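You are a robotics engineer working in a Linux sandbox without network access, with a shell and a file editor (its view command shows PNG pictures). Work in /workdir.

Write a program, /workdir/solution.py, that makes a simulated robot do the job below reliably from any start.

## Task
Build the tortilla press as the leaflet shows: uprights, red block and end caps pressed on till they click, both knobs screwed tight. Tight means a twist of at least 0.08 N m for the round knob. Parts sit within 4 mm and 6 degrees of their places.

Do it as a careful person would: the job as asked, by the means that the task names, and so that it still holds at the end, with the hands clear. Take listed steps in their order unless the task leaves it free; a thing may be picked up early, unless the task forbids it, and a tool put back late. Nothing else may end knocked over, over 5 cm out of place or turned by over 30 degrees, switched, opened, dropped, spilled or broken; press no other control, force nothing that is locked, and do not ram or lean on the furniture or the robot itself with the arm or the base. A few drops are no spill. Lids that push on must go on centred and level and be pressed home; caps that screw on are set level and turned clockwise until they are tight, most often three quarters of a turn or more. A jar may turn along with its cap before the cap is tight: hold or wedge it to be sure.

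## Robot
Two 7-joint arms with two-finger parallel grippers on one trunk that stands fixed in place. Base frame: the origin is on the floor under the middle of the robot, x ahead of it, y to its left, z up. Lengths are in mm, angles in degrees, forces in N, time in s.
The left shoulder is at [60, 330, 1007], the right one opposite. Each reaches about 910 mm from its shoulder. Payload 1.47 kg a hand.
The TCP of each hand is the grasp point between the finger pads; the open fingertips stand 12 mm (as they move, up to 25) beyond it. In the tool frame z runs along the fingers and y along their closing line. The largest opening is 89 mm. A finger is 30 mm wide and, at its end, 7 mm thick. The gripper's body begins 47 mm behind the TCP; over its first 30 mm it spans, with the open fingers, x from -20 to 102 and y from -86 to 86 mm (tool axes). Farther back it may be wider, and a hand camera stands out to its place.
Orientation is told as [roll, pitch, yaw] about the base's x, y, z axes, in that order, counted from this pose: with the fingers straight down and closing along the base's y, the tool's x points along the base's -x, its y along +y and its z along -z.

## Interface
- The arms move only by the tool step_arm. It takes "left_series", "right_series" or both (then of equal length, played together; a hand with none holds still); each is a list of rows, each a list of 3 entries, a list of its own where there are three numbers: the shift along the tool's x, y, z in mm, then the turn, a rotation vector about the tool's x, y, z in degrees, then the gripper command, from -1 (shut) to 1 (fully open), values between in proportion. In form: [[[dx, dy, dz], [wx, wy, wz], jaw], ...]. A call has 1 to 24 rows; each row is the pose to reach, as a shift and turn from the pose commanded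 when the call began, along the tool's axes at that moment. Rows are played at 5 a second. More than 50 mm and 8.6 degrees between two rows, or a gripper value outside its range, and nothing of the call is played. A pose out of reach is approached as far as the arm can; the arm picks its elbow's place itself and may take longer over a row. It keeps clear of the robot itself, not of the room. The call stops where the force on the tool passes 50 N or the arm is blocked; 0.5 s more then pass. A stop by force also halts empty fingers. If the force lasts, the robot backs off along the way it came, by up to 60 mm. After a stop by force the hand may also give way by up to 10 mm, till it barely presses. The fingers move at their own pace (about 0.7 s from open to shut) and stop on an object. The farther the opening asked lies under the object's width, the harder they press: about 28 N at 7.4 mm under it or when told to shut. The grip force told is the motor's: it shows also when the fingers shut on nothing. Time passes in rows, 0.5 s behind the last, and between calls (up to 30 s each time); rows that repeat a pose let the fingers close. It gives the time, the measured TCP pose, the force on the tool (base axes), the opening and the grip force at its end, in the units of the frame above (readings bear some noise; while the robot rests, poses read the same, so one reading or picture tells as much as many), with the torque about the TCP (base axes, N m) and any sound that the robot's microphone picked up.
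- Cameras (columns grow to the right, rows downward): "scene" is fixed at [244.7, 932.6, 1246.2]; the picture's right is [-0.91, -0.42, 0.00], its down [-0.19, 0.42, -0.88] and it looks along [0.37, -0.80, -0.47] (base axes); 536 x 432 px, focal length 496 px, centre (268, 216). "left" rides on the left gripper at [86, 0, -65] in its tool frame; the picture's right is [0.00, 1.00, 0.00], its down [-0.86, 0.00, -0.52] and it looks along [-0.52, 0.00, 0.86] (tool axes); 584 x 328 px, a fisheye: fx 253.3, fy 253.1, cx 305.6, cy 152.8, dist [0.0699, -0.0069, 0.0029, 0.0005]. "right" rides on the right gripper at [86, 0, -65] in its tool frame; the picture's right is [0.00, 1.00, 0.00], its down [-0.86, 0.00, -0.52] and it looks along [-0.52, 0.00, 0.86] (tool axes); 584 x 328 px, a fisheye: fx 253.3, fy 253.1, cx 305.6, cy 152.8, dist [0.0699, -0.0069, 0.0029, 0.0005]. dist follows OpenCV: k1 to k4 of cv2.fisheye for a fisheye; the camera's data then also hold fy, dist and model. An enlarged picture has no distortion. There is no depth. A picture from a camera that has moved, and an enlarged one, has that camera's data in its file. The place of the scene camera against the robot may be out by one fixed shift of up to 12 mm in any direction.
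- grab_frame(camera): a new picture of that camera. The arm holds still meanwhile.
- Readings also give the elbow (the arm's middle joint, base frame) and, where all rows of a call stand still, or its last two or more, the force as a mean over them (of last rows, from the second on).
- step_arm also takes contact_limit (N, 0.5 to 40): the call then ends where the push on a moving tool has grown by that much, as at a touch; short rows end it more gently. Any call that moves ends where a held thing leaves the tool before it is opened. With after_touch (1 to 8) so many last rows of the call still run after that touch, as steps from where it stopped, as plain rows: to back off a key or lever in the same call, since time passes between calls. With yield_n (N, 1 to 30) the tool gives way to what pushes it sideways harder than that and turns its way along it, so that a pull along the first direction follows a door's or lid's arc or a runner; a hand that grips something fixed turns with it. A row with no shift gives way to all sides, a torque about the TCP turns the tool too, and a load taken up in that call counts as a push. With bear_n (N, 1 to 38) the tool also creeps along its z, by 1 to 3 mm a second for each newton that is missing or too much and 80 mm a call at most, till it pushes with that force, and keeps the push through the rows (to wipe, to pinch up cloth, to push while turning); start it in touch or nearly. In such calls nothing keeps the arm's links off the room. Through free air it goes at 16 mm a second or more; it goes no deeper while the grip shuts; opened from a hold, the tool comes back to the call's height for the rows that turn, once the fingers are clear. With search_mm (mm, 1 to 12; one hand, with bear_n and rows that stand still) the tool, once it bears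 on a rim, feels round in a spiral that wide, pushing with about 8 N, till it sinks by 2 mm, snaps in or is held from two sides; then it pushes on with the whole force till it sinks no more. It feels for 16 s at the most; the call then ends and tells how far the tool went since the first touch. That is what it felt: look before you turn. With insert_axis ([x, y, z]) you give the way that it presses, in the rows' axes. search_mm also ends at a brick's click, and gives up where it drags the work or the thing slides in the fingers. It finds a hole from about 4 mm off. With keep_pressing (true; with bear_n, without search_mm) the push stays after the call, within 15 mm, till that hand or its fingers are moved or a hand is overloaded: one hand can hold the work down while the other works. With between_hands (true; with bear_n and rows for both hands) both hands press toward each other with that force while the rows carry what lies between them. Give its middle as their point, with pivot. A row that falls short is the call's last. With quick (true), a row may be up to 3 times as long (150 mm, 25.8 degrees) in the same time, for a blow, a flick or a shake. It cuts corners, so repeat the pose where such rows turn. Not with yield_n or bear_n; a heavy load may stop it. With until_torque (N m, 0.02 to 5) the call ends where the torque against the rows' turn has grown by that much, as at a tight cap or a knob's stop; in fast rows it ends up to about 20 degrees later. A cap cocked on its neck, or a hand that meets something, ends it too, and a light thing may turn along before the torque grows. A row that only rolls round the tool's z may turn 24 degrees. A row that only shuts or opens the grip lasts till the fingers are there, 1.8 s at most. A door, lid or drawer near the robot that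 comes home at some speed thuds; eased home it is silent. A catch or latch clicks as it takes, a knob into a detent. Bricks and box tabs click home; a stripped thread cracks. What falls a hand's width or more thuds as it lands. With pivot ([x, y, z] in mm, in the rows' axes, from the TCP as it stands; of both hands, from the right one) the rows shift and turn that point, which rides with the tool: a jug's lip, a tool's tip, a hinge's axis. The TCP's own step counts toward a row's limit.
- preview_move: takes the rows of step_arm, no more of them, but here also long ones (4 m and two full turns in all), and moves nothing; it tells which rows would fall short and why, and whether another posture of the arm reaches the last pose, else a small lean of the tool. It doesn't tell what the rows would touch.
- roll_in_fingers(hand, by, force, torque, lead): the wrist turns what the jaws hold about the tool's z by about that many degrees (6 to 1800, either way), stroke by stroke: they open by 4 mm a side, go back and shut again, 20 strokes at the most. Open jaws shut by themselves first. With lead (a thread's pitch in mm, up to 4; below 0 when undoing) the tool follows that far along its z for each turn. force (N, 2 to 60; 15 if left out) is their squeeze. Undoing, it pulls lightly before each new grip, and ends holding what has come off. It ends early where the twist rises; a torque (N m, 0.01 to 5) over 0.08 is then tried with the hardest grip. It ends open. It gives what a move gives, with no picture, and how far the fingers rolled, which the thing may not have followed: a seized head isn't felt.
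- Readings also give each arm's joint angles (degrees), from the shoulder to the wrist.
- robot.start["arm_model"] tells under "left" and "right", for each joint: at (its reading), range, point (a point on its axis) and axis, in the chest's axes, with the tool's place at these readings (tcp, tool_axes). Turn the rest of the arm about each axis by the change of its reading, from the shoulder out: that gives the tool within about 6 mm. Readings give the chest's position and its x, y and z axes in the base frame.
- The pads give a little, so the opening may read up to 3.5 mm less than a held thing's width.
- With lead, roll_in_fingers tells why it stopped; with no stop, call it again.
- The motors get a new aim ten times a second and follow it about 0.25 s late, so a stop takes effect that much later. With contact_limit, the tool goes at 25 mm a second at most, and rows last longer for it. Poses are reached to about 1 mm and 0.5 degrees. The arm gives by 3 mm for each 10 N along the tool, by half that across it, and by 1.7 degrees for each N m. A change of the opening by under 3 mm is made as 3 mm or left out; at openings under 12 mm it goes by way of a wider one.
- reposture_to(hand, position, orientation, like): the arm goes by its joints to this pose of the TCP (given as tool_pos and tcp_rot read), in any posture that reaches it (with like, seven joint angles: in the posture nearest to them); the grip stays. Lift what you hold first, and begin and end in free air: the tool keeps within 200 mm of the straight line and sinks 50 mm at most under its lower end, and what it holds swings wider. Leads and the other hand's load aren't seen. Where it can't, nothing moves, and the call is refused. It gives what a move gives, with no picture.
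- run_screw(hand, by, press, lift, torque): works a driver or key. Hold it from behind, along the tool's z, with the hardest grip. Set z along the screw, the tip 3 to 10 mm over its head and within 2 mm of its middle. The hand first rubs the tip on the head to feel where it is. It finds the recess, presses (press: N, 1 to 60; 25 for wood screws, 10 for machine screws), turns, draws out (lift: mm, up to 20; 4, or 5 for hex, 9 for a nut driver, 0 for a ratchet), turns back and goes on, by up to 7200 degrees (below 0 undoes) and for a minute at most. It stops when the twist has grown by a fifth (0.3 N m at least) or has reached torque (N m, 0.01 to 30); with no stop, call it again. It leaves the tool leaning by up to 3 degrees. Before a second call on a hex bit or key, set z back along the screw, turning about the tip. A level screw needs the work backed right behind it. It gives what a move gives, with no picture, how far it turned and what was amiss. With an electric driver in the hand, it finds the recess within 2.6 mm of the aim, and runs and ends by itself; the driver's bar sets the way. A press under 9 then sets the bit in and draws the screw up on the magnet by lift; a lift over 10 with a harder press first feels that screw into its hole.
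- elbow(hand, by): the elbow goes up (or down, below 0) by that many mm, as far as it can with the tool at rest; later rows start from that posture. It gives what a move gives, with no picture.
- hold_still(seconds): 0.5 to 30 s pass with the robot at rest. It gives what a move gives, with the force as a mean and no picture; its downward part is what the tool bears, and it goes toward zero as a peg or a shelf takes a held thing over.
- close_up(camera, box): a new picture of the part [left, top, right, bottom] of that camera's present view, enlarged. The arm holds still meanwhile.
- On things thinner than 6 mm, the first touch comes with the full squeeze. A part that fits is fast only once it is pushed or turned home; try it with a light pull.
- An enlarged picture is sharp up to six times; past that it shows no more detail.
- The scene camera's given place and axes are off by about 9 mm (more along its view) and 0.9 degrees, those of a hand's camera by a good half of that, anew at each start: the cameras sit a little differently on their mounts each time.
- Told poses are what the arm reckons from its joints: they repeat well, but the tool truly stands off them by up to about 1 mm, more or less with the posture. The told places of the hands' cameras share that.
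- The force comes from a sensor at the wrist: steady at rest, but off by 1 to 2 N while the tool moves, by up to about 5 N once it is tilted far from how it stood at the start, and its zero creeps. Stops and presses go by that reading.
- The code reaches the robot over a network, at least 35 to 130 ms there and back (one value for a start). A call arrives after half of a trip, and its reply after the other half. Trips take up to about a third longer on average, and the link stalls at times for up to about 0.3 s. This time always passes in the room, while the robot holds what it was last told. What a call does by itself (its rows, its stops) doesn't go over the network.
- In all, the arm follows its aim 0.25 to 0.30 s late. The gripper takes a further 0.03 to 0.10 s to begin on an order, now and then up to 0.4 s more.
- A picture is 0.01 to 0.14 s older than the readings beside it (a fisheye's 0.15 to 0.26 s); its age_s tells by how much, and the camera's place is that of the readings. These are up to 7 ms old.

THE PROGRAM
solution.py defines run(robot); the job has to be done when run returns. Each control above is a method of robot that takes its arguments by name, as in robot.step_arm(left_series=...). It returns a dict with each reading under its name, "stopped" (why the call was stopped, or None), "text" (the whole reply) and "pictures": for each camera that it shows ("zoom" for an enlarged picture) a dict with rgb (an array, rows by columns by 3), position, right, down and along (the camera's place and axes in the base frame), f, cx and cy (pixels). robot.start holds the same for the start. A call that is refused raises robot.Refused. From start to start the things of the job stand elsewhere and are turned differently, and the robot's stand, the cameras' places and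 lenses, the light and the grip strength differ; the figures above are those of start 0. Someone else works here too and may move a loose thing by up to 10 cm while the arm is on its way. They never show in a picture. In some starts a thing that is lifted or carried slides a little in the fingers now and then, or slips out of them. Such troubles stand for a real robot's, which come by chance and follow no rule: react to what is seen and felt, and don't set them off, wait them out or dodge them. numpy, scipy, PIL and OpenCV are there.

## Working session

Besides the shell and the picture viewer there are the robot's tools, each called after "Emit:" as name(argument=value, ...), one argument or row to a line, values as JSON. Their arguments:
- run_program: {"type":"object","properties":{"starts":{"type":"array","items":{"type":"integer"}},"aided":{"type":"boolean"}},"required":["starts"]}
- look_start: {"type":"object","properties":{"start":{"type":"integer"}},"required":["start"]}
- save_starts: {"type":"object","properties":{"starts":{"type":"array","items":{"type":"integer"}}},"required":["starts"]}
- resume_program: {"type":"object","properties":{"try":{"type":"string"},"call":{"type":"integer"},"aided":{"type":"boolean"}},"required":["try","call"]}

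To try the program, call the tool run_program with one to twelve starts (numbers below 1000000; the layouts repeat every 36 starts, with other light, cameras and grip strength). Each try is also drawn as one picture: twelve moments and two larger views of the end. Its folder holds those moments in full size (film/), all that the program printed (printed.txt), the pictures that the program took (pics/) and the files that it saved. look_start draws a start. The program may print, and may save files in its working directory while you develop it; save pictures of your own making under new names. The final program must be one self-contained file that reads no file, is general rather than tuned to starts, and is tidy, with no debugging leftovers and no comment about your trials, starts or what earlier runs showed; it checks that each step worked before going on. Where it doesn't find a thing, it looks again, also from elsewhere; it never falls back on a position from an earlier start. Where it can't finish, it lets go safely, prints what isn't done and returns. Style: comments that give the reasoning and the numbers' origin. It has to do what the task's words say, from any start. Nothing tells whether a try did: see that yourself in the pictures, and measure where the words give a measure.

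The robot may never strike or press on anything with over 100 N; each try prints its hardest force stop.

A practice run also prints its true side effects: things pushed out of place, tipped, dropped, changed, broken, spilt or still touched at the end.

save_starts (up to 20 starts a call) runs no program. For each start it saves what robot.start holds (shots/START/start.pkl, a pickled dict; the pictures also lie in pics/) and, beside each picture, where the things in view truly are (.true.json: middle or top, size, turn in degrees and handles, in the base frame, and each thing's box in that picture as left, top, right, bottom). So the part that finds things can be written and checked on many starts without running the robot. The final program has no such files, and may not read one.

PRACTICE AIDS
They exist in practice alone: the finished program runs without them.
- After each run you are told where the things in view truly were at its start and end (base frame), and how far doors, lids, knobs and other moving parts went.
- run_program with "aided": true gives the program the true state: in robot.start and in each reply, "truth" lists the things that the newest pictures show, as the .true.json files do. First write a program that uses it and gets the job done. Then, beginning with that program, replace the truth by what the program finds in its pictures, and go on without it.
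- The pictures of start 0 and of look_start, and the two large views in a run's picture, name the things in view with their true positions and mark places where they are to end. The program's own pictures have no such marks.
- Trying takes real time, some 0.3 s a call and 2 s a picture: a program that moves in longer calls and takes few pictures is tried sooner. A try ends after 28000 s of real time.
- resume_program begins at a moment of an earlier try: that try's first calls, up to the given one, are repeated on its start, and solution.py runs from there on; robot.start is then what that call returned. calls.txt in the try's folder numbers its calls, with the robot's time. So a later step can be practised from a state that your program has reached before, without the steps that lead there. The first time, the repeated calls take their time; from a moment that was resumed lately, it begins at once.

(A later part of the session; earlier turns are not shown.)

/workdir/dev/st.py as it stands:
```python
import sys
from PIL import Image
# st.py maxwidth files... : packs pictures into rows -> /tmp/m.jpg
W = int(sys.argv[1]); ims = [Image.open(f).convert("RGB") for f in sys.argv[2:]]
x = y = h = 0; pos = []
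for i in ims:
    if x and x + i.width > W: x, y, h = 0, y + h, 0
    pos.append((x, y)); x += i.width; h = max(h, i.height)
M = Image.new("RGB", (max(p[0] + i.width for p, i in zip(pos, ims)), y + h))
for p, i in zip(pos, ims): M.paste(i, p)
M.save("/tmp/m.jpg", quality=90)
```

```bash
cd /workdir && cat src/d_vision.py
```

```text
# ----------------------------------------------------------------------------
# Pictures, and fitting a shape's edges to them
# ----------------------------------------------------------------------------
class View:
    """An enlarged picture of a hand's camera: a plain pinhole picture."""

    def __init__(self, picture, arm):
        self.arm, self.opening = arm, arm.opening  # DEBUG
        self.arm, self.tool = arm, arm.pose
        self.hands = [(hand_shape(arm.opening), arm.pose), (hand_shape(arm.other.opening, True), arm.other.pose)]
        axes = np.array([picture["right"], picture["down"], picture["along"]], float).T
        self.camera = pose(picture["position"], Rotation.from_matrix(axes).as_matrix()) @ arm.mount_error
        self.told = self.camera @ inv(arm.mount_error)  # DEBUG
        self.focal, self.centre = picture["f"], vec(picture["cx"], picture["cy"]) - 0.5
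        self.rgb = np.asarray(picture["rgb"])
        self.size = vec(*self.rgb.shape[1::-1])

    def project(self, points):
        q = apply(inv(self.camera), points)
        return q[..., :2] / np.maximum(q[..., 2:], 1) * self.focal + self.centre

    def shows(self, points, border=3, screens=()):
        """Which points are in the picture and behind neither a hand nor one of the screens."""
        uv, eye = self.project(points), self.camera[:3, 3]
        seen = ((uv > border) & (uv < self.size - 1 - border)).all(1)
        seen[seen] = in_sight(points[seen], eye, self.hands, 1.5) & in_sight(points[seen], eye, screens)
        return seen

    def blurred(self, sigma):
        return blur(self, round(2 * np.log2(sigma)))

    def colours(self):
        """How well each pixel matches each of COLOURS, 0 to 255. The camera's cast is taken out with the
        white of the base's disc, and brightness is told against the wood in the picture. The hue, from
        red (0) to yellow (1), stays the same under the white sheen that glossy faces take on."""
        r, g, b = (self.blurred(1) / self.arm.white).transpose(2, 0, 1) + 1
        hue, vivid = (g - b) / np.maximum(r - b, 3), (r - b) / r
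        wood = ramp(hue, 0.4, 0.47) * ramp(vivid, 0.12, 0.22)
        bright = r / (np.median(r[wood > 0.8]) if (wood > 0.8).mean() > 0.03 else 125)
        hole_width = 2 * int(0.04 * self.focal) + 1     # a 12 mm hole, from 150 mm or farther
        around = cv2.morphologyEx(r, cv2.MORPH_CLOSE, np.ones((hole_width, hole_width), np.uint8))
        pale = ramp(vivid, 0.22, 0.12) * ramp(bright, 0.42, 0.6)
        maps = {"wood": wood * ramp(vivid, 0.56, 0.46) * ramp(bright, 0.6, 0.85),
                "yellow": ramp(hue, 0.54, 0.59) * ramp(vivid, 0.33, 0.42),
                "brown": ramp(hue, 0.47, 0.41) * ramp(bright, 0.95, 0.75) * ramp(vivid, 0.02, 0.12)
                         * np.maximum(ramp(hue, 0.12, 0.2), ramp(vivid, 0.5, 0.35)),
                "red": ramp(hue, 0.24, 0.16) * ramp(vivid, 0.25, 0.42) * ramp(bright, 0.3, 0.5),
                "black": ramp(vivid, 0.25, 0.14) * ramp(bright, 0.6, 0.42),
                "pale": pale, "steel": ramp(vivid, 0.26, 0.14),
                "hole": ramp(r / around, 0.8, 0.55), "gaudy": ramp(vivid, 0.6, 0.68), "tinted": wood}
        return (255 * np.dstack([maps[name] for name in COLOURS])).astype(np.uint8)


@functools.lru_cache(12)     # a fit takes three degrees of blur, from up to four pictures
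def blur(view, level):
    return cv2.GaussianBlur(view.rgb.astype(np.float32), (0, 0), 2 ** (level / 2))


def in_sight(points, eye, screens, grow=-0.3):
    """Which points have none of the screens, each a shape and its pose, between them and the eye."""
    seen = np.ones(len(points), bool)
    for shape, T in screens:
        back = inv(T)
        seen[seen] = ~shape.hides(apply(back, points[seen]), apply(back, eye), grow)
    return seen


def ramp(x, nought, one):
    return np.clip((x - nought) / (one - nought), 0, 1)


def sample(image, uv):
    uv = np.clip(uv, -1e4, 1e4).astype(np.float32)
    return cv2.remap(image, uv[..., 0], uv[..., 1], cv2.INTER_LINEAR, borderMode=cv2.BORDER_REPLICATE)


def contrast(slope):
    """The strength of a relative change of colour. Shadows change only the brightness, so hue counts more."""
    bright = slope.mean(-1, keepdims=True)
    return np.sqrt(bright[..., 0] ** 2 + 4 * ((slope - bright) ** 2).sum(-1))


class Body:
    """A rigid group of (shape, place) that is to be fitted. Its pose T may be off by spread: three lengths
    and three angles, along and about the given axes. screens: what may stand before it.
    views: pictures of its own, in place of the common ones."""

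    def __init__(self, members, T, spread, screens=(), axes=AXES, views=()):
        self.members, self.start, self.T, self.screens, self.views = members, T, T, list(screens), views
        both = block_diag(axes, axes)
        self.prior = both @ np.diag(1 / np.square(spread)) @ both.T
        self.score = 0.0    # the share of its visible edges that were found, 0 to 1

    def edges(self, eye):
        """What an eye sees of its edges, in its own frame: points, directions, weights, kinds and second normals."""
        placed, columns = [(shape, self.T @ place) for shape, place in self.members], []
        for k, (shape, place) in enumerate(self.members):
            points, along, weight, kind, inward = shape.edges(apply(inv(placed[k][1]), eye))
            seen = in_sight(apply(placed[k][1], points), eye, self.screens + placed[:k] + placed[k + 1:])
            R = place[:3, :3].T
            columns.append([c[seen] for c in (apply(place, points), along @ R, weight, kind, inward @ R)])
        return [np.concatenate(c) for c in zip(*columns)]

    def spots(self, eye):
        """What an eye sees of its coloured spots, in its own frame: points, colours and weights."""
        placed, rows = [(shape, self.T @ place) for shape, place in self.members], []
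        for k, (shape, place) in enumerate(self.members):
            spots = shape.seen_spots(apply(inv(placed[k][1]), eye))
            spots = spots[in_sight(apply(placed[k][1], spots[:, :3]), eye, placed[:k] + placed[k + 1:])]
            rows.append(np.c_[apply(place, spots[:, :3]), spots[:, 3:5]])
        return np.concatenate(rows)

    def doubt(self, eye, hand, origin, radius):
        """The covariance of its pose at the origin that a picture of the edges round there would leave.
        Faults of the shapes do not average out, so a picture is taken as 12 readings of 0.3 mm."""
        points, along, weight = self.edges(eye)[:3]
        points, along = apply(self.T, points), along @ self.T[:3, :3].T
        weight = weight * (np.linalg.norm(np.cross(points - origin, unit(eye - origin)), axis=1) < radius)
        weight *= in_sight(points, eye, [hand], 1.5)
        across = unit(np.cross(along, eye - points))
        J = np.c_[across, np.radians(np.cross(points - origin, across))]
        return np.linalg.inv(J.T @ (J * weight[:, None]) * 12 / max(weight.sum(), 40) / 0.3 ** 2 + np.eye(6) / 100)


class Crossings:
    """What a picture shows across each visible edge sample of a body, within span mm."""

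    def __init__(self, view, body, span):
        self.view, self.body, T = view, body, body.T
        columns = body.edges(view.camera[:3, 3])
        seen = view.shows(apply(T, columns[0]), 4)
        self.points, along, self.weight, kind, inward = (c[seen] for c in columns)
        if not len(self.points):
            return
        self.scale = view.focal / max(np.median(apply(inv(view.camera) @ T, self.points)[:, 2]), 60)
        step = max(1.0, span * self.scale / 9)
        count = min(9, np.ceil(span * self.scale) + 2)
        self.steps = step * np.arange(-count, count + 1)
        self.uv = view.project(apply(T, self.points))
        tangent = unit(view.project(apply(T, self.points + along)) - self.uv)
        self.normal = np.c_[-tangent[:, 1], tangent[:, 0]]
        image = view.blurred(max(0.8, 0.6 * step))
        across = np.r_[self.steps[0] - step, self.steps, self.steps[-1] + step]
        line = self.uv[:, None] + across[None, :, None] * self.normal[:, None]
        colours = np.mean([sample(image, line + k * tangent[:, None]) for k in (-3, -1.5, 0, 1.5, 3)], 0)
        slope = (colours[:, 2:] - colours[:, :-2]) / (colours[:, 2:] + colours[:, :-2] + 40)
        strength = contrast(slope)
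        # A shiny rod has bright streaks of its own, so only its change from grey to wood counts.
        strength[kind == METAL] = 1.5 * np.abs(slope[..., 0] - slope[..., 2])[kind == METAL]
        darker = np.sign(((view.project(apply(T, self.points + unit(inward))) - self.uv) * self.normal).sum(1))
        strength[(kind == HOLE)[:, None] & (slope.mean(-1) * darker[:, None] > 0)] *= 0.2
        before, after = np.roll(strength, 1, 1), np.roll(strength, -1, 1)
        is_peak = (strength >= before) & (strength > after)
        is_peak[:, [0, -1]] = False
        self.peaks = self.steps + step * np.clip(0.5 * (before - after) / np.minimum(before + after - 2 * strength, -1e-9), -1, 1)
        # Grain and noise give about 0.01, the faintest true edges 0.02, dark parts 0.1 and more.
        self.merit = is_peak * strength ** 2 / (strength ** 2 + 0.025 ** 2) * (0.6 + 0.4 * strength / strength.max(1, keepdims=True).clip(1e-6))

    def match(self, spread):
        """For each sample, the way in mm to the best edge within about spread mm, and that edge's merit."""
        now = ((self.view.project(apply(self.body.T, self.points)) - self.uv) * self.normal).sum(1)
        ways = (self.peaks - now[:, None]) / self.scale
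        merit = self.merit * np.exp(-0.5 * (ways / max(spread, 1 / self.scale)) ** 2)
        rows, best = np.arange(len(now)), merit.argmax(1)
        return ways[rows, best], merit[rows, best]

    def slopes(self):
        """How each sample moves across its edge with a nudge of the body, and with one of the camera."""
        camera, T = self.view.camera, self.body.T
        world = apply(T, self.points)
        q = apply(inv(camera), world)
        g = np.c_[self.normal, -(self.normal * q[:, :2]).sum(1) / q[:, 2]] * self.view.focal / self.scale / q[:, 2:]
        outer = g @ camera[:3, :3].T
        return np.c_[outer, np.radians(np.cross(world - T[:3, 3], outer))], -np.c_[g, np.radians(np.cross(q, g))]


def fit_all(bodies, views, spans, shaky=()):
    """Moves the bodies till their edges lie on those in the views, looking within ever smaller spans.
    shaky: pairs of some views and a spread by which their camera may be off its told pose, the same in all of them;
    it is moved too. Returns those moves, in the cameras' axes."""
    priors = [body.prior for body in bodies] + [np.diag(1 / np.square(spread)) for _, spread in shaky]
    moves = [np.eye(4) for _ in shaky]
    for span in spans:
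        sets = [Crossings(view, body, span) for body in bodies for view in body.views or views]
        sets = [c for c in sets if len(c.points) > 5]
        for share in (0.6, 0.45, 0.3, 0.3):
            H = block_diag(*priors)
            b = -H @ np.ravel([difference(body.T, body.start) for body in bodies] + [difference(T, np.eye(4)) for T in moves])
            for c in sets:
                way, merit = c.match(share * span)
                # Errors of neighbouring samples go together: a picture is worth about 40 readings of 0.25 mm.
                w = c.weight * merit / (1 + (way / (0.3 * span)) ** 2) * min(1, 40 / c.weight.sum()) / 0.25 ** 2
                by_body, by_camera = c.slopes()
                J = np.hstack([by_body * (c.body is body) for body in bodies] + [by_camera * (c.view in group) for group, _ in shaky])
                H, b = H + J.T @ (J * w[:, None]), b + J.T @ (w * way)
            steps = np.linalg.solve(H, b).reshape(-1, 6)
            for body, step in zip(bodies, steps):
                body.T = nudged(body.T, step)
            for k, step in enumerate(steps[len(bodies):]):
                moves[k] = moves[k] @ nudged(np.eye(4), step)
                for view in shaky[k][0]:
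                    view.camera = view.camera @ nudged(np.eye(4), step)
    for body in bodies:
        own = [c for c in sets if c.body is body]
        body.score = sum(c.weight @ c.match(0.5 * spans[-1])[1] for c in own) / max(sum(c.weight.sum() for c in own), 1)
    return moves


def each_shaky(views, mm=1.0):
    """An arm stands about 1 mm and 0.2 degrees off its told pose, differently in each posture."""
    return [([view], (mm, mm, mm, 0.2, 0.2, 0.2)) for view in views]


def fit(members, T, views, spread, spans=(6, 3, 1.5), screens=()):
    """Fits one body. Returns its score and its pose."""
    body = Body(members, T, spread, screens)
    fit_all([body], views, spans)
    return body.score, body.T


def best_of(results):
    return max(results, key=lambda result: result[0])


def alone(shape):
    return [(shape, np.eye(4))]
```

```bash
cd /workdir && awk -F'[# ]' '$2>=553 && $2<=604' runs/029_start15/calls_log.txt | grep -v "close_up\|hold_still" | cut -c1-330; ls runs/029_start15/ov_5[5-9]* runs/029_start15/ov_6*
```

```text
#553 t=966.8 step_arm {'left_series': 5, 'contact_limit': 7} l p=[694.7, 415.7, 798.0] r=[0.0, 0.1, -179.9] F=[0.6, 0.3, -0.3] M=[-0.06, 0.08, -0.01] o=59.6 g=0.1 q=[5, 45, -18, 82, 15, 55, -16]
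#554 t=968.3 step_arm {'left_series': 1} l p=[694.0, 415.1, 797.8] r=[0.0, 0.1, -179.8] F=[0.3, 0.1, 0.4] M=[-0.13, 0.21, -0.08] o=44.0 g=28.0 q=[5, 45, -18, 82, 15, 55, -16]
#555 t=969.8 step_arm {'left_series': 4} l p=[693.9, 415.0, 842.7] r=[0.0, 0.0, -179.8] F=[1.3, 0.3, -4.2] M=[-0.05, 0.19, 0.0] o=44.0 g=27.9 q=[6, 42, -18, 80, 14, 60, -15]
#556 t=969.8 preview_move {'left_series': 19} || every row is in reach
#557 t=973.9 step_arm {'left_series': 16} l p=[564.3, 81.0, 905.0] r=[0.0, -0.3, 95.0] F=[1.2, 0.2, -4.7] M=[-0.02, 0.18, 0.0] o=44.0 g=27.7 q=[26, 21, 0, 100, 0, 59, -58]
#558 t=973.9 preview_move {'right_series': 17} || every row is in reach
#559 t=983.2 step_arm {'right_series': 17} r p=[471.3, 27.1, 936.7] r=[-0.2, -30.1, 60.3] F=[0.1, -1.4, 0.2] M=[0.18, 0.02, 0.07] o=88.8 g=0.0 q=[29, 2, 11, 131, 28, 21, 136]
#563 t=984.4 preview_move {'left_series': 16} || every row is in reach
#564 t=989.2 step_arm {'left_series': 16} l p=[359.4, 469.9, 1030.4] r=[0.2, -0.1, 150.1] F=[1.2, 0.1, -4.3] M=[-0.03, 0.14, 0.0] o=44.0 g=27.7 q=[2, -32, -22, 133, -11, 77, -44]
#565 t=989.2 preview_move {'right_series': 24} || right hand would fall short: row 15, 16, 17, 18, 19, 20, 21, 22, 23, 24 (row 15: joint 7 at its end (1 is at the shoulder); short by 1.0 mm and 111.0 degrees; another posture of the arm reaches the last pose)
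#566 t=989.2 preview_move {'right_series': 11} || right hand would fall short: row 10, 11 (row 10: joint 7 at its end (1 is at the shoulder); short by 8.0 mm and 9.0 degrees; another posture of the arm reaches the last pose)
#567 t=990.5 step_arm {'right_series': 1} r p=[471.1, 26.2, 982.0] r=[-0.2, -30.0, 60.2] F=[0.1, -1.4, -0.2] M=[0.2, 0.02, 0.05] o=88.8 g=0.1 q=[28, -3, 11, 128, 23, 28, 141]
#568 t=996.8 reposture_to {'hand': 'right', 'position': [507.11, 70.2, 981.13], 'orientation': [0.0, 0.0, 0.0], 'like': [41.43, 25.88, 0.52, 83.34, -0.25, 70.78, -138.03]} r p=[506.8, 70.5, 981.6] r=[-0.1, -0.1, 0.2] F=[-0.8, -0.8, -0.3] M=[0.13, -0.11, 0.0] o=88.8 g=0.0 q=[39, 26, 3, 81, -2, 74, -137]
#569 t=996.8 preview_move {'right_series': 1} || every row is in reach
#570 t=997.8 step_arm {'right_series': 1} r p=[507.6, 70.5, 961.5] r=[0.0, -0.1, 0.1] F=[-1.0, -1.1, 0.0] M=[0.17, -0.14, 0.0] o=88.8 g=0.1 q=[39, 26, 4, 83, -2, 71, -137]
#573 t=998.9 preview_move {'right_series': 18} || every row is in reach
#574 t=1003.6 step_arm {'right_series': 18} r p=[357.2, -470.0, 1029.5] r=[0.0, 0.3, -100.2] F=[-0.9, -0.7, -0.3] M=[0.12, -0.12, -0.01] o=88.8 g=0.0 q=[4, -33, -24, 134, -12, 77, -93]
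#575 t=1003.6 preview_move {'left_series': 19} || every row is in reach
#576 t=1007.8 step_arm {'left_series': 16} l p=[556.6, 82.5, 905.2] r=[-0.1, -0.1, 95.4] F=[1.1, 0.7, -5.2] M=[-0.13, 0.16, 0.01] o=44.0 g=27.7 q=[26, 19, 1, 102, 0, 58, -58]
#577 t=1007.8 preview_move {'right_series': 24} || every row is in reach
#578 t=1017.8 step_arm {'right_series': 22} r p=[399.8, -97.8, 1029.5] r=[-18.8, -11.0, 105.9] F=[-0.3, -1.0, -0.2] M=[0.16, -0.03, 0.03] o=88.8 g=0.2 q=[-13, -37, 37, 139, 37, 56, 82]
#579 t=1020.2 step_arm {'right_series': 9} r p=[414.3, 43.2, 1029.2] r=[-0.1, -29.8, 44.9] F=[-0.2, -1.3, -0.1] M=[0.17, -0.02, 0.05] o=88.8 g=0.0 q=[-30, -36, 66, 128, 51, 46, 146]
#583 t=1021.3 preview_move {'left_series': 16} || every row is in reach
#584 t=1026.2 step_arm {'left_series': 16} l p=[359.9, 470.8, 1031.6] r=[-0.1, 0.0, 150.2] F=[1.0, 0.4, -4.2] M=[-0.08, 0.11, 0.0] o=44.0 g=28.0 q=[2, -32, -21, 133, -11, 77, -44]
#585 t=1026.2 preview_move {'right_series': 24} || right hand would fall short: row 14, 15, 16, 17, 18, 19, 20, 21, 22, 23, 24 (row 14: joint 7 at its end (1 is at the shoulder); short by 2.0 mm and 136.0 degrees; another posture of the arm reaches the last pose)
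#586 t=1026.2 preview_move {'right_series': 11} || right hand would fall short: row 8, 9, 10, 11 (row 8: joint 7 at its end (1 is at the shoulder); short by 7.0 mm and 4.0 degrees; another posture of the arm reaches the last pose)
#587 t=1027.7 step_arm {'right_series': 1} r p=[414.2, 43.1, 1029.2] r=[-0.1, -29.8, 45.0] F=[-0.6, -1.4, -0.3] M=[0.2, -0.08, 0.04] o=88.8 g=0.0 q=[-30, -36, 66, 128, 51, 46, 146]
#588 t=1034.0 reposture_to {'hand': 'right', 'position': [497.97, 71.72, 981.13], 'orientation': [0.0, 0.0, 0.0], 'like': [42.13, 24.65, 0.5, 85.29, -0.23, 70.07, -137.34]} r p=[498.2, 72.0, 981.0] r=[-0.1, 0.2, 0.0] F=[-1.1, -0.8, -0.1] M=[0.12, -0.14, 0.01] o=88.8 g=0.1 q=[40, 24, 3, 82, -1, 74, -137]
#589 t=1034.0 preview_move {'right_series': 1} || every row is in reach
#590 t=1035.0 step_arm {'right_series': 1} r p=[497.6, 71.8, 961.6] r=[0.3, -0.3, -0.1] F=[-1.2, -0.7, -0.1] M=[0.12, -0.15, -0.01] o=88.8 g=0.0 q=[40, 24, 3, 86, -1, 70, -136]
#593 t=1036.1 preview_move {'right_series': 18} || every row is in reach
#594 t=1040.9 step_arm {'right_series': 18} r p=[360.4, -470.7, 1033.5] r=[0.0, 0.0, -99.8] F=[-1.2, -1.2, 0.4] M=[0.19, -0.17, 0.0] o=88.8 g=0.0 q=[5, -32, -24, 133, -13, 78, -93]
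#595 t=1040.9 preview_move {'left_series': 19} || every row is in reach
#596 t=1045.1 step_arm {'left_series': 16} l p=[555.4, 82.2, 905.1] r=[0.4, 0.0, 95.1] F=[1.0, 0.4, -3.9] M=[-0.1, 0.14, 0.0] o=44.0 g=27.9 q=[26, 20, 1, 102, 0, 59, -58]
#597 t=1045.1 preview_move {'right_series': 24} || every row is in reach
#598 t=1055.1 step_arm {'right_series': 22} r p=[587.4, -26.9, 1061.9] r=[-3.6, -28.2, 112.5] F=[-1.1, -0.9, 0.4] M=[0.11, -0.13, -0.1] o=88.8 g=0.0 q=[16, 23, 5, 76, 27, 79, 84]
#599 t=1057.2 step_arm {'right_series': 2} r p=[595.7, -4.5, 1028.8] r=[0.1, -30.0, 105.0] F=[-0.5, -1.3, 0.1] M=[0.17, -0.05, -0.06] o=88.8 g=0.1 q=[18, 26, 5, 77, 29, 75, 89]
#603 t=1058.3 preview_move {'left_series': 21} || every row is in reach
#604 t=1060.8 step_arm {'left_series': 21} l p=[547.0, 86.4, 1008.8] r=[3.0, -3.4, 96.3] F=[1.7, 2.4, -5.5] M=[0.26, 0.21, 0.32] o=44.0 g=27.9 q=[26, 17, 2, 87, -2, 80, -56] || stops so far: 1, the hardest at 237 N | stopped in row 5 (left hand): the force on the tool passed its limit at 237 N (the readings are from after the st
runs/029_start15/ov_551_pick_plate.jpg
runs/029_start15/ov_562_compare_plate.jpg
runs/029_start15/ov_572_measure.jpg
runs/029_start15/ov_582_compare_plate.jpg
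runs/029_start15/ov_592_measure.jpg
runs/029_start15/ov_602_compare_plate.jpg
runs/029_start15/ov_614_measure.jpg
runs/029_start15/ov_624_compare_plate.jpg
runs/029_start15/ov_634_measure.jpg
runs/029_start15/ov_644_compare_plate.jpg
```

```bash
cd /workdir && python3 dev/st.py 1000 runs/029_start15/ov_562_compare_plate.jpg runs/029_start15/ov_582_compare_plate.jpg runs/029_start15/ov_644_compare_plate.jpg; grep -n "plate" runs/029_start11/log.txt | grep -v "^.*search" | head -20 | cut -c1-200; grep -n -A12 "taken plate" runs/029_start11/log.txt | head -60 | cut -c1-200
```

```text
23:inspect plate 2 0.71 [630.1 243.4 751.3][-0.2 -0.3 -75.3] (1.69 0.83)
226:plan plate left 2.60 [627.4 254.4 797.6][179.8 -0.3 -75.3] 60.00 True
230:== checkpoint 599 taken plate t = 1026.50 MB 365 cpu 278 04:29
235:TROUBLE the plate the press is not where it was
237:== checkpoint 619 taken plate t = 1059.20 MB 365 cpu 284 04:31
242:TROUBLE the plate the plate does not sit in the fingers as it should
244:== checkpoint 636 taken plate t = 1090.30 MB 365 cpu 290 04:32
248:TROUBLE the plate the press is not where it was
252:inspect plate 2 0.74 [627.3 253.1 751.4][-0.3 -0.2 -75.4] (10.65 0.64)
253:plan plate left 2.60 [624.7 264 797.8][179.7 -0.2 -75.4] 60.00 True
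259:== checkpoint 684 taken plate t = 1168.80 MB 365 cpu 298 04:34
273:  measure plate 0.76 [0.1 -0.7 1.2][0.1 -0.4 -0.4] 0.76
275:== checkpoint 718 the plate t = 1220.60 MB 365 cpu 304 04:35
465:  measure plate 0.76 [-0.3 -0.9 1.3][0.1 -0.2 -0.4] 0.71
526:  measure plate 0.73 [-0.7 -5.4 1.1][-0.2 -0.3 -2.7] 0.71
538:  measure plate 0.76 [-1.8 0.5 1.3][-0.1 -0.5 0] 0.70
541:== checkpoint 1238 the plates knob t = 2235.10 MB 365 cpu 369 05:06
543:  measure plate 0.76 [-1.7 0.5 1.2][-0.1 -0.5 0] 0.72
585:  measure plate 0.75 [-1.8 0.6 1.3][-0.1 -0.6 -0.1] 0.66
230:== checkpoint 599 taken plate t = 1026.50 MB 365 cpu 278 04:29
231-  watch 0.68 [635.9 -164.3 933.5][180 30 -60] [1.1 0.3 0.5 0.2 0.5 0.3]
232-unwind right [7 -32.5 -25 133 -13.6 77.5 -51.3] False
233-  slid 0.73 0.75 [0.1 3 -2.6 -1.3 1.2 1.1]
234-  compare [0.3 0.7 -0.2 -0.5 0.3 0.1] 0.70 host [-1 -0.4 1.1 0.1 -0.1 0.4] 0.22 cam ([0 2 -0.7 -0.3 0 0])
235-TROUBLE the plate the press is not where it was
236-  press [-3.7 -5.2 -0.1 -0.2 0.1 1.1] 0.83 1
237:== checkpoint 619 taken plate t = 1059.20 MB 365 cpu 284 04:31
238-unwind right [94.7 80.7 -113.3 109.5 72.5 108.1 175.3] False
239-  watch 0.67 [423.7 -141.8 933.3][-180 30 -135] [1.1 0.3 0.5 0.2 0.5 0.3]
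240-  slid 0.18 0.26 [-0.5 -5.4 -9.5 14 -0.9 0.1]
241-  compare [-3.6 -0.5 10.4 0 -15.3 -0.4] 0.28 host [-0.2 1.4 0.1 -0.1 0 -0.2] 0.66 cam ([-0.6 0.3 -1.5 -0.1 -0.1 0])
242-TROUBLE the plate the plate does not sit in the fingers as it should
243-  press [0 1.4 1 0.1 0.1 0] 0.84 1
244:== checkpoint 636 taken plate t = 1090.30 MB 365 cpu 290 04:32
245-  watch 0.89 [496.4 -200.9 1028.7][-180 30 -105] [1.1 0.3 0.5 0.2 0.5 0.3]
246-  slid 0.31 0.89 [-0.8 -2.6 -8.5 29.9 -2.8 -0.4]
247-  compare [-14.9 0.7 8.4 0.2 -33 0.1] 0.73 host [0 0 0 0 0 0] 0.00 cam ([-0.3 0 -0.6 0 0.2 -0.2])
248-TROUBLE the plate the press is not where it was
249-  press [-0.2 0 -0.1 0 0.1 0] 0.84 1
250-  put down [0.4 -0.9 26.8 -0.3 0.4 0] [0.1 -0.1 -3.9]
251-search plate ((0.71 0.74))
252-inspect plate 2 0.74 [627.3 253.1 751.4][-0.3 -0.2 -75.4] (10.65 0.64)
253-plan plate left 2.60 [624.7 264 797.8][179.7 -0.2 -75.4] 60.00 True
254-travel: short (1.49 0.53) [-54.1 88.2 111.5 95.8 -85 110.8 -32.2]
255-unwind left [-54.1 88.2 111.5 95.8 -85 110.8 -32.2] False
256-  flat 0.85 0.85 [0 0 -0.2 -0.1 -0.3 0]
--
259:== checkpoint 684 taken plate t = 1168.80 MB 365 cpu 298 04:34
260-  watch 0.97 [424 -140.4 934.7][-180 30 -135] [1.2 0.3 0.5 0.2 0.5 0.3]
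261-  slid 0.63 0.63 [-0.6 -3.2 -1.3 -1.3 0.2 -0.7]
262-  compare [1.6 1 -0.6 -0.5 0.6 0] 0.68 host [-0.8 1.9 0.3 0 0 0.1] 0.80 cam ([0.9 2.2 -2 -0.1 0.2 -0.2])
263-  slid 0.65 0.65 [-0.8 -3.2 -0.4 -0.7 -0.3 -0.6]
264-  compare [1.3 0.9 -0.7 -0.5 0.6 -0.1] 0.71 host [-1.3 1.6 1.5 0.1 -0.1 0.3] 0.85 cam ([0.1 1.9 -2.3 -0.2 0.4 -0.1])
265-   advance 34 [0.1 0 34.1] [-0.1 0.2 0.1] [-0.1 0.1 -0.1] False
266-   advance 31 [0.7 -0.4 30.8] [0.4 0 0.1] [-0.2 0 -0.1] False
267-   advance 28 [0.2 -0.3 27.8] [0.4 0 0.1] [-0.2 0.1 0] False
268-   advance 16 [0.3 0.3 15.7] [-0.2 -0.1 0.1] [0 0 -0.1] False
269-   advance 6 [0 0.5 6.5] [-0.3 -0.1 0.1] [-0.2 0 0] False
270-   advance 2.50 [-0.5 -0.4 2.6] [-0.3 -0.1 0.1] [-0.3 0 -0.2] False
271-   advance -3 [0.1 0 0.8] [-0.2 0.1 -0.1] [0.1 0.3 1.2] True
```

View /tmp/m.jpg

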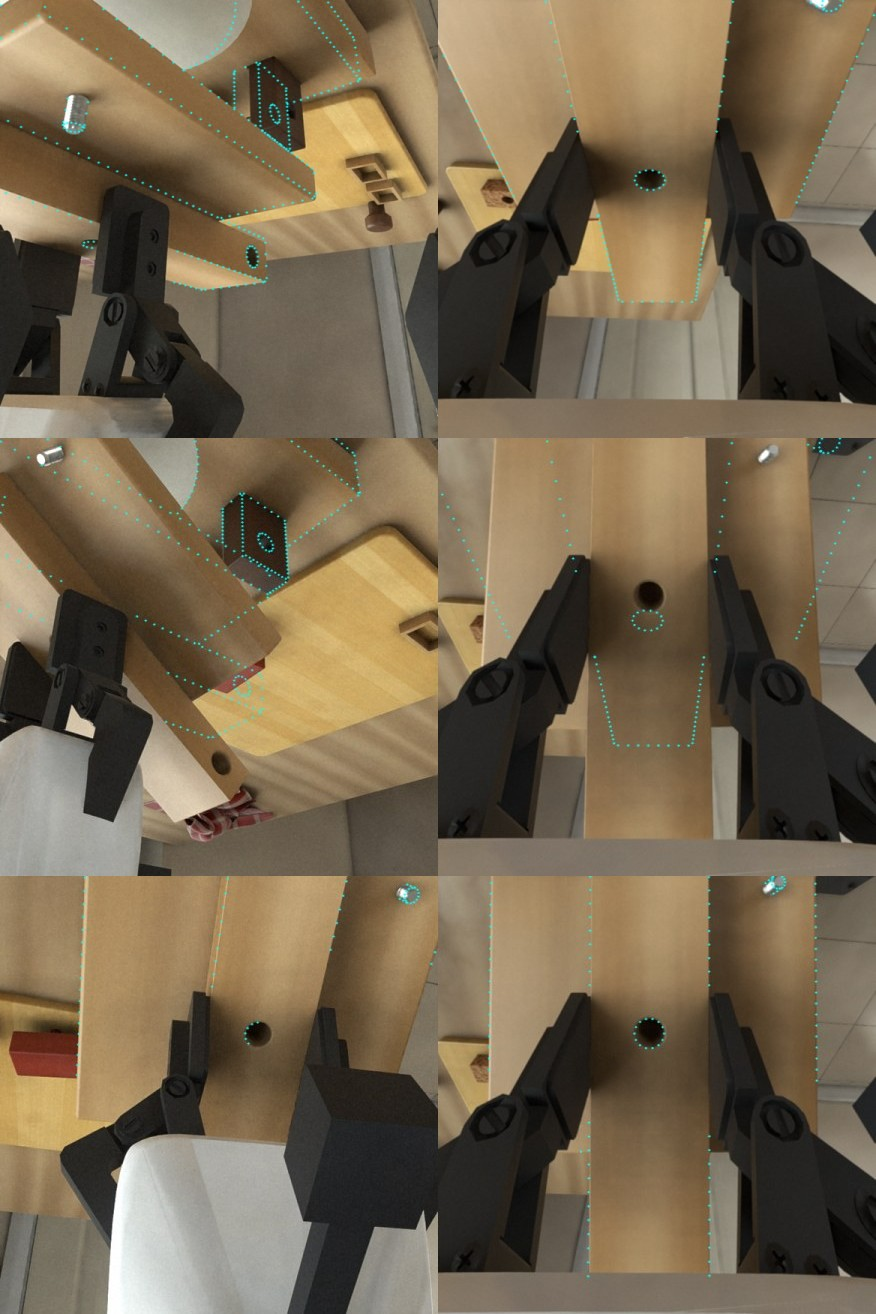

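```bash
cd /workdir && grep -h -B3 -A1 "feel in" runs/029_start{8,11,13,15,21,10}/log.txt | grep -v "^--" | cut -c1-130 | head -90
```

```text
   advance 12.50 [-0.2 -0.2 11.1] [-0.1 0.2 -0.1] [0.1 0.4 -0.1] False
   advance 8 [0.2 0.3 9.8] [0.1 0.3 0] [-1.9 1.9 2.4] False
   advance 0 [0.1 0 9.3] [0.3 0.2 0.4] [-1.8 1.5 1.6] True
   feel in stopped in row 3 (left hand): it sank and bears again, or is held from two sides; the commanded pose is now the measure
   advance 14 [-0.3 0.2 14.6] [-0.1 0.1 0.1] [0.5 0.1 0.3] False
   advance 12.50 [0.4 -0.6 13.2] [0.2 0.1 -0.1] [0.1 -0.2 0.2] False
   advance 8 [-0.4 -0.4 10] [-0.2 -0.4 0.3] [-3.1 -0.7 5.4] False
   advance 0 [-0.3 -0.3 9.9] [-0.1 -0.1 0.1] [-1.2 -0.2 0.6] True
   feel in None [-7.6 -2.3 -4.6 0 -0.3 1.7] [3.7 -7.9 11.3]
   advance 14 [-0.4 -0.1 14.1] [0 0.3 -0.2] [0.1 -0.4 -0.1] False
   advance 12.50 [-0.4 0.4 13.5] [-0.4 -0.2 0] [0 -0.1 0] False
   advance 8 [0.2 0.3 9.9] [0.2 -0.1 0.1] [-1.7 -0.4 4.6] False
   advance 0 [0.3 0.5 9.8] [0.3 -0.1 0.1] [-0.2 -0.1 0.8] True
   feel in None [-2.8 -1 -9.6 0.3 -0.3 -1.1] [-0.5 4.6 4.8]
   advance 14 [0.1 0.4 13.7] [-0.2 0.2 0.4] [0.3 0 0.2] False
   advance 12.50 [1 0.2 12] [0.1 -0.2 0.1] [0.2 0.3 0] False
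   advance 8 [-0.2 0 10.6] [0 0 -0.2] [-3.6 1.2 6.8] False
   advance 0 [-0.3 0 10.2] [-0.2 -0.1 0] [-0.2 -0.4 0.5] True
   feel in None [-9 0.2 -4.5 0 -0.1 0.6] [8.8 -6.4 5.8]
   advance 14 [-0.1 0.9 14] [0 0.1 -0.3] [-0.2 0.1 0.4] False
   advance 12.50 [0 -0.2 13.1] [0 -0.3 0.3] [-0.3 -0.3 0.2] False
   advance 8 [0.6 -0.7 10.5] [0.1 -0.2 0.3] [-1.6 -0.5 4.2] False
   advance 0 [0.5 -0.8 10] [0 -0.3 0.4] [-0.2 -0.9 0.3] True
   feel in None [-5.5 -0.1 -10 0 -0.1 0] [-3 4.1 7.9]
   advance 14 [0 -0.2 13.8] [0.2 -0.1 0.1] [0.2 -0.1 0.3] False
   advance 12.50 [0.3 0.7 12] [0.1 -0.3 0] [-0.1 0.1 0.3] False
   advance 8 [-0.2 0.4 10.5] [0.2 -0.1 -0.2] [-0.9 -1.4 4] False
   advance 0 [0 -0.3 9.9] [0.2 0.2 0] [-0.6 -0.5 0.3] True
   feel in None [-5.7 -6.4 -10.1 1.6 -1.4 -0.5] [7.2 4 6.8]
   advance 14 [0.1 0.3 13.6] [0.1 0.2 0.1] [0.2 0.1 0] False
   advance 12.50 [-0.3 0.1 12.7] [0 0 -0.3] [-0.2 -0.2 0.1] False
   advance 8 [0.1 0.9 9.8] [0.1 0.1 0.2] [-1.2 -1.3 4.2] False
   advance 0 [0.2 0.6 9.3] [-0.1 0 0.2] [-0.1 -0.3 -0.1] True
   feel in stopped in row 3 (right hand): it sank and bears again, or is held from two sides; the commanded pose is now the measur
   advance 14 [-0.6 0.5 15] [0.1 0.2 0.1] [0.2 0.1 0.2] False
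  slid 0.78 0.90 [4.5 -1.2 -11.3 -0.4 0.4 -0.7]
  compare [4.6 -0.1 12.6 0.3 -0.5 1] 0.87 host [-0.1 0.8 2.7 0 -0.2 0.4] 0.87 cam ([-0.1 -0.4 1 0.2 -0.1 0.3])
   advance 14.50 [-0.1 -1.2 16.4] [0 -1.5 1] [-2.5 0.2 4.9] True
   feel in stopped in row 3 (right hand): it sank and bears again, or is held from two sides; the commanded pose is now the measur
   advance 14 [-0.1 -0.2 14] [0.2 -0.2 -0.1] [0.1 -0.1 0.1] False
```

```bash
cd /workdir && grep -h -B2 "search_mm" runs/029_start{8,11,13,15,21}/calls_log.txt | grep -v "^--" | sed 's/ q=\[[^]]*\]//; s/ g=[0-9.]*//; s/_series//' | cut -c1-520 | head -30
```

```text
#594 t=970.4 step_arm {'left': 3, 'contact_limit': 8} l p=[534.4, -126.6, 839.2] r=[0.7, 44.7, -175.8] F=[-3.4, 2.2, 2.0] M=[0.09, -0.05, 0.02] o=36.0
#595 t=972.0 step_arm {'left': 9, 'contact_limit': 8} l p=[534.1, -126.5, 838.7] r=[0.4, 44.8, -175.6] F=[-3.3, 1.8, 1.2] M=[0.03, -0.06, 0.01] o=36.0 || stopped in row 5 (left hand): the force on the tool changed by as much as was asked; the commanded pose now lies on the row's line, as far along as the tool got
#596 t=977.9 step_arm {'left': 3, 'bear_n': 9, 'search_mm': 3, 'insert_axis': [-0.7, -0.01, 0.71]} l p=[532.4, -126.1, 817.0] r=[0.7, 45.9, -175.6] F=[-1.5, -0.2, 0.4] M=[0.07, -0.16, -0.04] o=36.0 || the left tool went since the first touch: [-1.5, 0.7, -21.6] | heard: snap | stopped in row 3 (left hand): it sank and bears again, or is held from two sides; the commanded pose is now the measured one
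#411 t=711.4 step_arm {'right': 5, 'contact_limit': 8} r p=[497.8, -10.2, 815.1] r=[-0.9, -44.7, -5.4] F=[-2.0, -0.2, 5.3] M=[-0.04, 0.17, -0.09] o=36.0
#412 t=713.1 step_arm {'right': 9, 'contact_limit': 8} r p=[497.9, -10.3, 815.0] r=[-0.9, -44.4, -5.6] F=[-0.1, 0.3, 0.5] M=[-0.03, 0.16, -0.06] o=36.0 || stopped in row 5 (right hand): the force on the tool changed by as much as was asked; the commanded pose now lies on the row's line, as far along as the tool got
#413 t=726.5 step_arm {'right': 3, 'bear_n': 9, 'search_mm': 3, 'insert_axis': [0.7, 0.01, 0.71]} r p=[490.5, -12.9, 800.5] r=[-0.7, -44.6, -4.2] F=[3.7, -7.9, 11.3] M=[-0.05, 0.02, 0.05] o=36.0 || the right tool went since the first touch: [-7.4, -2.5, 0.0]
#463 t=765.4 step_arm {'right': 5, 'contact_limit': 8} r p=[555.3, -186.4, 845.8] r=[0.1, -0.7, 81.8] F=[-1.1, -0.6, 3.7] M=[0.09, 0.18, 0.04] o=18.0
#464 t=766.9 step_arm {'right': 9, 'contact_limit': 8} r p=[555.5, -186.5, 845.7] r=[0.2, -0.8, 81.8] F=[0.4, -0.3, -0.1] M=[0.07, 0.09, 0.04] o=18.0 || stopped in row 5 (right hand): the force on the tool changed by as much as was asked; the commanded pose now lies on the row's line, as far along as the tool got
#465 t=786.0 step_arm {'right': 3, 'bear_n': 9, 'search_mm': 3, 'insert_axis': [0.01, -0.0, 1.0]} r p=[552.2, -187.2, 826.3] r=[0.0, -0.8, 80.6] F=[-0.5, 4.6, 4.8] M=[0.19, 0.14, 0.37] o=18.4 || the right tool went since the first touch: [-3.4, -1.1, -0.2]
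#390 t=646.2 step_arm {'left': 4, 'contact_limit': 8} l p=[506.0, 170.2, 817.8] r=[0.0, -43.1, 5.1] F=[-3.1, 0.8, 6.4] M=[0.17, -0.01, 0.09] o=36.0
#391 t=648.0 step_arm {'left': 9, 'contact_limit': 8} l p=[506.0, 170.3, 817.4] r=[-0.3, -43.2, 5.5] F=[0.3, -0.8, 0.1] M=[0.02, 0.02, 0.03] o=36.0 || stopped in row 6 (left hand): the force on the tool changed by as much as was asked; the commanded pose now lies on the row's line, as far along as the tool got
#392 t=662.0 step_arm {'left': 3, 'bear_n': 9, 'search_mm': 3, 'insert_axis': [0.69, 0.0, 0.73]} l p=[497.0, 170.2, 802.7] r=[-0.1, -43.2, 5.9] F=[8.8, -6.4, 5.8] M=[0.03, -0.15, 0.13] o=36.0 || the left tool went since the first touch: [-9.1, -0.1, 0.0]
#518 t=899.4 step_arm {'left': 5, 'contact_limit': 8} l p=[526.4, -38.4, 840.1] r=[0.1, -44.8, 5.1] F=[-0.2, -0.5, 3.2] M=[0.22, -0.02, 0.25] o=36.0
#519 t=901.0 step_arm {'left': 9, 'contact_limit': 8} l p=[526.3, -38.3, 839.6] r=[0.0, -44.9, 5.2] F=[1.2, -0.9, -0.7] M=[0.07, 0.04, 0.15] o=36.0 || stopped in row 5 (left hand): the force on the tool changed by as much as was asked; the commanded pose now lies on the row's line, as far along as the tool got
#520 t=920.3 step_arm {'left': 3, 'bear_n': 9, 'search_mm': 3, 'insert_axis': [0.71, 0.0, 0.71]} l p=[521.5, -37.9, 819.6] r=[-0.1, -44.7, 4.9] F=[-3.0, 4.1, 7.9] M=[0.18, 0.01, -0.01] o=36.0 || the left tool went since the first touch: [-5.2, 0.5, -0.8]
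#361 t=551.1 step_arm {'right': 4, 'contact_limit': 8} r p=[476.6, 91.2, 838.6] r=[0.1, -44.7, -4.6] F=[-0.5, -1.8, 3.5] M=[-0.04, 0.01, -0.07] o=36.0
#362 t=552.9 step_arm {'right': 9, 'contact_limit': 8} r p=[475.9, 91.0, 838.0] r=[0.0, -44.4, -4.4] F=[-0.2, -0.9, -0.2] M=[-0.01, 0.12, -0.04] o=36.0 || stopped in row 5 (right hand): the force on the tool changed by as much as was asked; the commanded pose now lies on the row's line, as far along as the tool got
#363 t=567.0 step_arm {'right': 3, 'bear_n': 9, 'search_mm': 3, 'insert_axis': [0.7, 0.0, 0.72]} r p=[470.5, 84.6, 818.0] r=[2.3, -45.9, -6.5] F=[7.2, 4.0, 6.8] M=[0.19, -0.28, 0.28] o=36.0 || the right tool went since the first touch: [-6.0, -6.8, -1.3]
#417 t=641.4 step_arm {'right': 4, 'contact_limit': 8} r p=[534.0, -130.1, 846.1] r=[-0.2, 0.3, -95.2] F=[-0.6, -1.4, 3.9] M=[0.01, 0.16, 0.02] o=18.0
#418 t=643.3 step_arm {'right': 9, 'contact_limit': 8} r p=[533.7, -130.2, 845.6] r=[-0.1, 0.2, -95.2] F=[0.5, -0.4, -0.4] M=[0.05, 0.07, 0.0] o=18.0 || stopped in row 6 (right hand): the force on the tool changed by as much as was asked; the commanded pose now lies on the row's line, as far along as the tool got
#419 t=653.7 step_arm {'right': 3, 'bear_n': 9, 'search_mm': 3, 'insert_axis': [-0.0, 0.0, 1.0]} r p=[531.4, -133.6, 826.9] r=[0.7, 0.9, -93.8] F=[-0.5, -1.3, 1.1] M=[-0.13, 0.1, -0.05] o=18.0 || the right tool went since the first touch: [-2.4, -3.6, 0.0] | stopped in row 3 (right hand): it sank and bears again, or is held from two sides; the commanded pose is now the measured one
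#538 t=810.6 step_arm {'left': 5} l p=[360.1, 470.2, 1030.0] r=[0.1, 0.1, -50.0] F=[0.1, -0.2, -0.4] M=[0.0, 0.01, 0.02] o=88.8
#539 t=812.2 step_arm {'right': 4, 'contact_limit': 8} r p=[537.2, -130.5, 870.0] r=[-0.1, -12.8, 177.7] F=[0.4, -0.6, -0.5] M=[-0.03, 0.07, -0.31] o=36.0 || stopped in row 4 (right hand): the force on the tool changed by as much as was asked; the commanded pose now lies on the row's line, as far along as the tool got
#540 t=815.3 step_arm {'right': 3, 'bear_n': 9, 'search_mm': 3, 'insert_axis': [0.22, 0.0, 0.98]} r p=[537.6, -131.7, 860.5] r=[-0.6, -13.2, 177.9] F=[2.1, 0.8, -3.4] M=[0.01, -0.02, -0.36] o=36.4 || the right tool went since the first touch: [0.0, -0.6, -9.6] | stopped in row 3 (right hand): it sank and bears again, or is held from two sides; the commanded pose is now the measured one
```

```bash
cd /workdir && grep -h "insert_axis" runs/*/calls_log.txt | grep -v search_mm | head -3 | cut -c1-420; grep -h "yield_n" runs/*/calls_log.txt | head -3 | cut -c1-300; grep -h "search_mm" runs/02[5-8]*/calls_log.txt | sed 's/.*insert_axis.: \(\[[^]]*\]\).* o=\([0-9.]*\).*||/\1 o=\2/' | cut -c1-200 | head -40
```

```text
[-0.01, 0.01, 1.0] o=29.2 the left tool went since the first touch: [2.4, 3.1, -5.0]
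[-1.0, -0.01, 0.01] o=20.2 the right tool went since the first touch: [12.5, 0.3, 0.0] | stopped in row 3 (right hand): it sank and bears again, or is held from two sides; the commanded pose is now th
[-1.0, -0.01, -0.03] o=20.2 the right tool went since the first touch: [7.5, -0.5, -0.4] | stopped in row 3 (right hand): it sank and bears again, or is held from two sides; the commanded pose is now 
[0.7, -0.0, 0.71] o=36.0 the right tool went since the first touch: [-0.5, 0.2, -1.2] | heard: snap | stopped in row 3 (right hand): it sank and bears again, or is held from two sides; the commanded p
[0.71, -0.0, 0.71] o=36.0 the right tool went since the first touch: [-7.4, 1.7, -2.5] | heard: snap | stopped in row 3 (right hand): it sank and bears again, or is held from two sides; the commanded 
[0.7, 0.01, 0.71] o=36.0 the left tool went since the first touch: [-0.9, -0.3, -19.8] | stopped in row 3 (left hand): it sank and bears again, or is held from two sides; the commanded pose is now the
[0.72, -0.01, 0.7] o=36.0 the right tool went since the first touch: [0.1, 0.4, -1.2] | heard: snap | stopped in row 3 (right hand): it sank and bears again, or is held from two sides; the commanded p
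[0.02, -0.0, 1.0] o=18.1 the left tool went since the first touch: [-0.1, 0.6, -19.0] | stopped in row 3 (left hand): it sank and bears again, or is held from two sides; the commanded pose is now the 
[-1.0, 0.0, -0.01] o=19.9 right hand out of reach, approached as far as the arm can: row 3 (row 3: the arm is stretched; short by 0.0 mm and 0.0 degrees)
[-1.0, -0.0, 0.06] o=19.9 the right tool went since the first touch: [2.3, -5.5, 2.2]
[-1.0, -0.02, 0.0] o=20.0 the right tool went since the first touch: [28.5, -3.0, 1.4] | stopped in row 3 (right hand): it sank and bears again, or is held from two sides; the commanded pose is now th
[0.02, 0.0, 1.0] o=56.0 the left tool went since the first touch: [0.1, 0.5, -1.0] | heard: snap | stopped in row 3 (left hand): it sank and bears again, or is held from two sides; the commanded pose 
[-0.01, 0.0, 1.0] o=29.6 the left tool went since the first touch: [-0.5, 0.9, -5.1]
[0.71, -0.0, 0.71] o=36.0 the right tool went since the first touch: [-2.8, -3.6, 0.1] | stopped in row 3 (right hand): it sank and bears again, or is held from two sides; the commanded pose is now th
[0.97, 0.02, 0.26] o=19.9 the right tool went since the first touch: [77.4, 7.5, 1.4]
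[-1.0, -0.01, -0.01] o=20.0 the right tool went since the first touch: [2.2, -3.7, 1.4]
```

```bash
cd /workdir && cp solution.py /tmp/solution_dev_029.py && cat > solution.py <<'EOF'
def run(robot):
    def go(**k):
        try:
            a = robot.hold_still(seconds=0.5)
            r = robot.step_arm(**k)
            print({x: (len(y) if x.endswith("series") else y) for x, y in k.items()}, [round(q - p, 1) for p, q in zip(a["right_tool_pos"], r["right_tool_pos"])], round(r["t"] - a["t"], 1), r["stopped"])
        except robot.Refused as e:
            print("refused", list(k), e)
    row = [[0, 0, 0], [0, 0, 0], 1]
    go(right_series=[row], bear_n=9, insert_axis=[0.7, 0, 0.71])
    go(right_series=[row] * 3, bear_n=9, insert_axis=[0.7, 0, 0.71])
    go(right_series=[row] * 2, bear_n=9, insert_axis=[0.7, 0, 0.71], yield_n=2)
    go(right_series=[row] * 2, bear_n=5)
    go(right_series=[[[0, 0, k], [0, 0, 0], 1] for k in (2, 4, 6)], yield_n=1, contact_limit=8)
EOF
```

```text
(no output)
```

Emit:
run_program(
  starts=[0],
  aided=true,
)

```text
start 0: the program ran to its end; ended at 11 s after 10 calls; force stops 0; side effects: none; picture: runs/030_start0/film.png
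truly, at the start (base frame, mm): press base middle [651.0, 66.0, 757.0], turned 76.0 degrees; press plate middle [660.0, 489.0, 769.0], turned 59.0 degrees; press lever middle [626.0, -433.0, 767.0], turned 66.0 degrees; long pin middle [649.0, -197.0, 760.0], turned -90.0 degrees; short pin middle [642.0, -251.0, 760.0], turned -90.0 degrees; short cheek middle [465.0, 414.0, 757.0], turned 128.0 degrees; short cheek middle [596.0, 330.0, 759.0], turned -174.0 degrees; tall post middle [861.0, -269.0, 749.0], turned -165.0 degrees; tall post middle [758.0, -142.0, 749.0], turned 84.0 degrees; pressure block middle [730.0, 298.0, 769.0], turned 0.0 degrees; red end cap middle [524.0, -197.0, 760.0], turned -90.0 degrees; red end cap middle [524.0, -251.0, 760.0], turned -90.0 degrees; round knob middle [510.0, 528.0, 756.0], turned -82.0 degrees; round knob middle [516.0, 311.0, 766.0], turned 75.0 degrees; press plate board middle [640.0, 385.0, 750.0], turned -90.0 degrees
truly, at the end (base frame, mm): press base middle [651.0, 66.0, 757.0], turned 76.0 degrees; press plate middle [660.0, 489.0, 769.0], turned 59.0 degrees; press lever middle [626.0, -433.0, 767.0], turned 66.0 degrees; long pin middle [649.0, -197.0, 760.0], turned -90.0 degrees; short pin middle [642.0, -251.0, 760.0], turned -90.0 degrees; short cheek middle [465.0, 414.0, 757.0], turned 128.0 degrees; short cheek middle [596.0, 330.0, 759.0], turned -174.0 degrees; tall post middle [861.0, -269.0, 749.0], turned -165.0 degrees; tall post middle [758.0, -142.0, 749.0], turned 84.0 degrees; pressure block middle [730.0, 298.0, 769.0], turned 0.0 degrees; red end cap middle [524.0, -197.0, 760.0], turned -90.0 degrees; red end cap middle [524.0, -251.0, 760.0], turned -90.0 degrees; round knob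 middle [510.0, 528.0, 756.0], turned -82.0 degrees; round knob middle [516.0, 311.0, 766.0], turned 75.0 degrees; press plate board middle [640.0, 385.0, 750.0], turned -90.0 degrees
{'right_series': 1, 'bear_n': 9, 'insert_axis': [0.7, 0, 0.71]} [-2.6, 0.0, -2.0] 0.8 None
{'right_series': 3, 'bear_n': 9, 'insert_axis': [0.7, 0, 0.71]} [-8.5, -0.3, -8.5] 1.3 None
{'right_series': 2, 'bear_n': 9, 'insert_axis': [0.7, 0, 0.71], 'yield_n': 2} [-5.2, 0.9, -6.0] 1.0 None
{'right_series': 2, 'bear_n': 5} [0.0, 0.2, -4.5] 1.0 None
{'right_series': 3, 'yield_n': 1, 'contact_limit': 8} [0.0, -0.2, -5.6] 1.2 None
```

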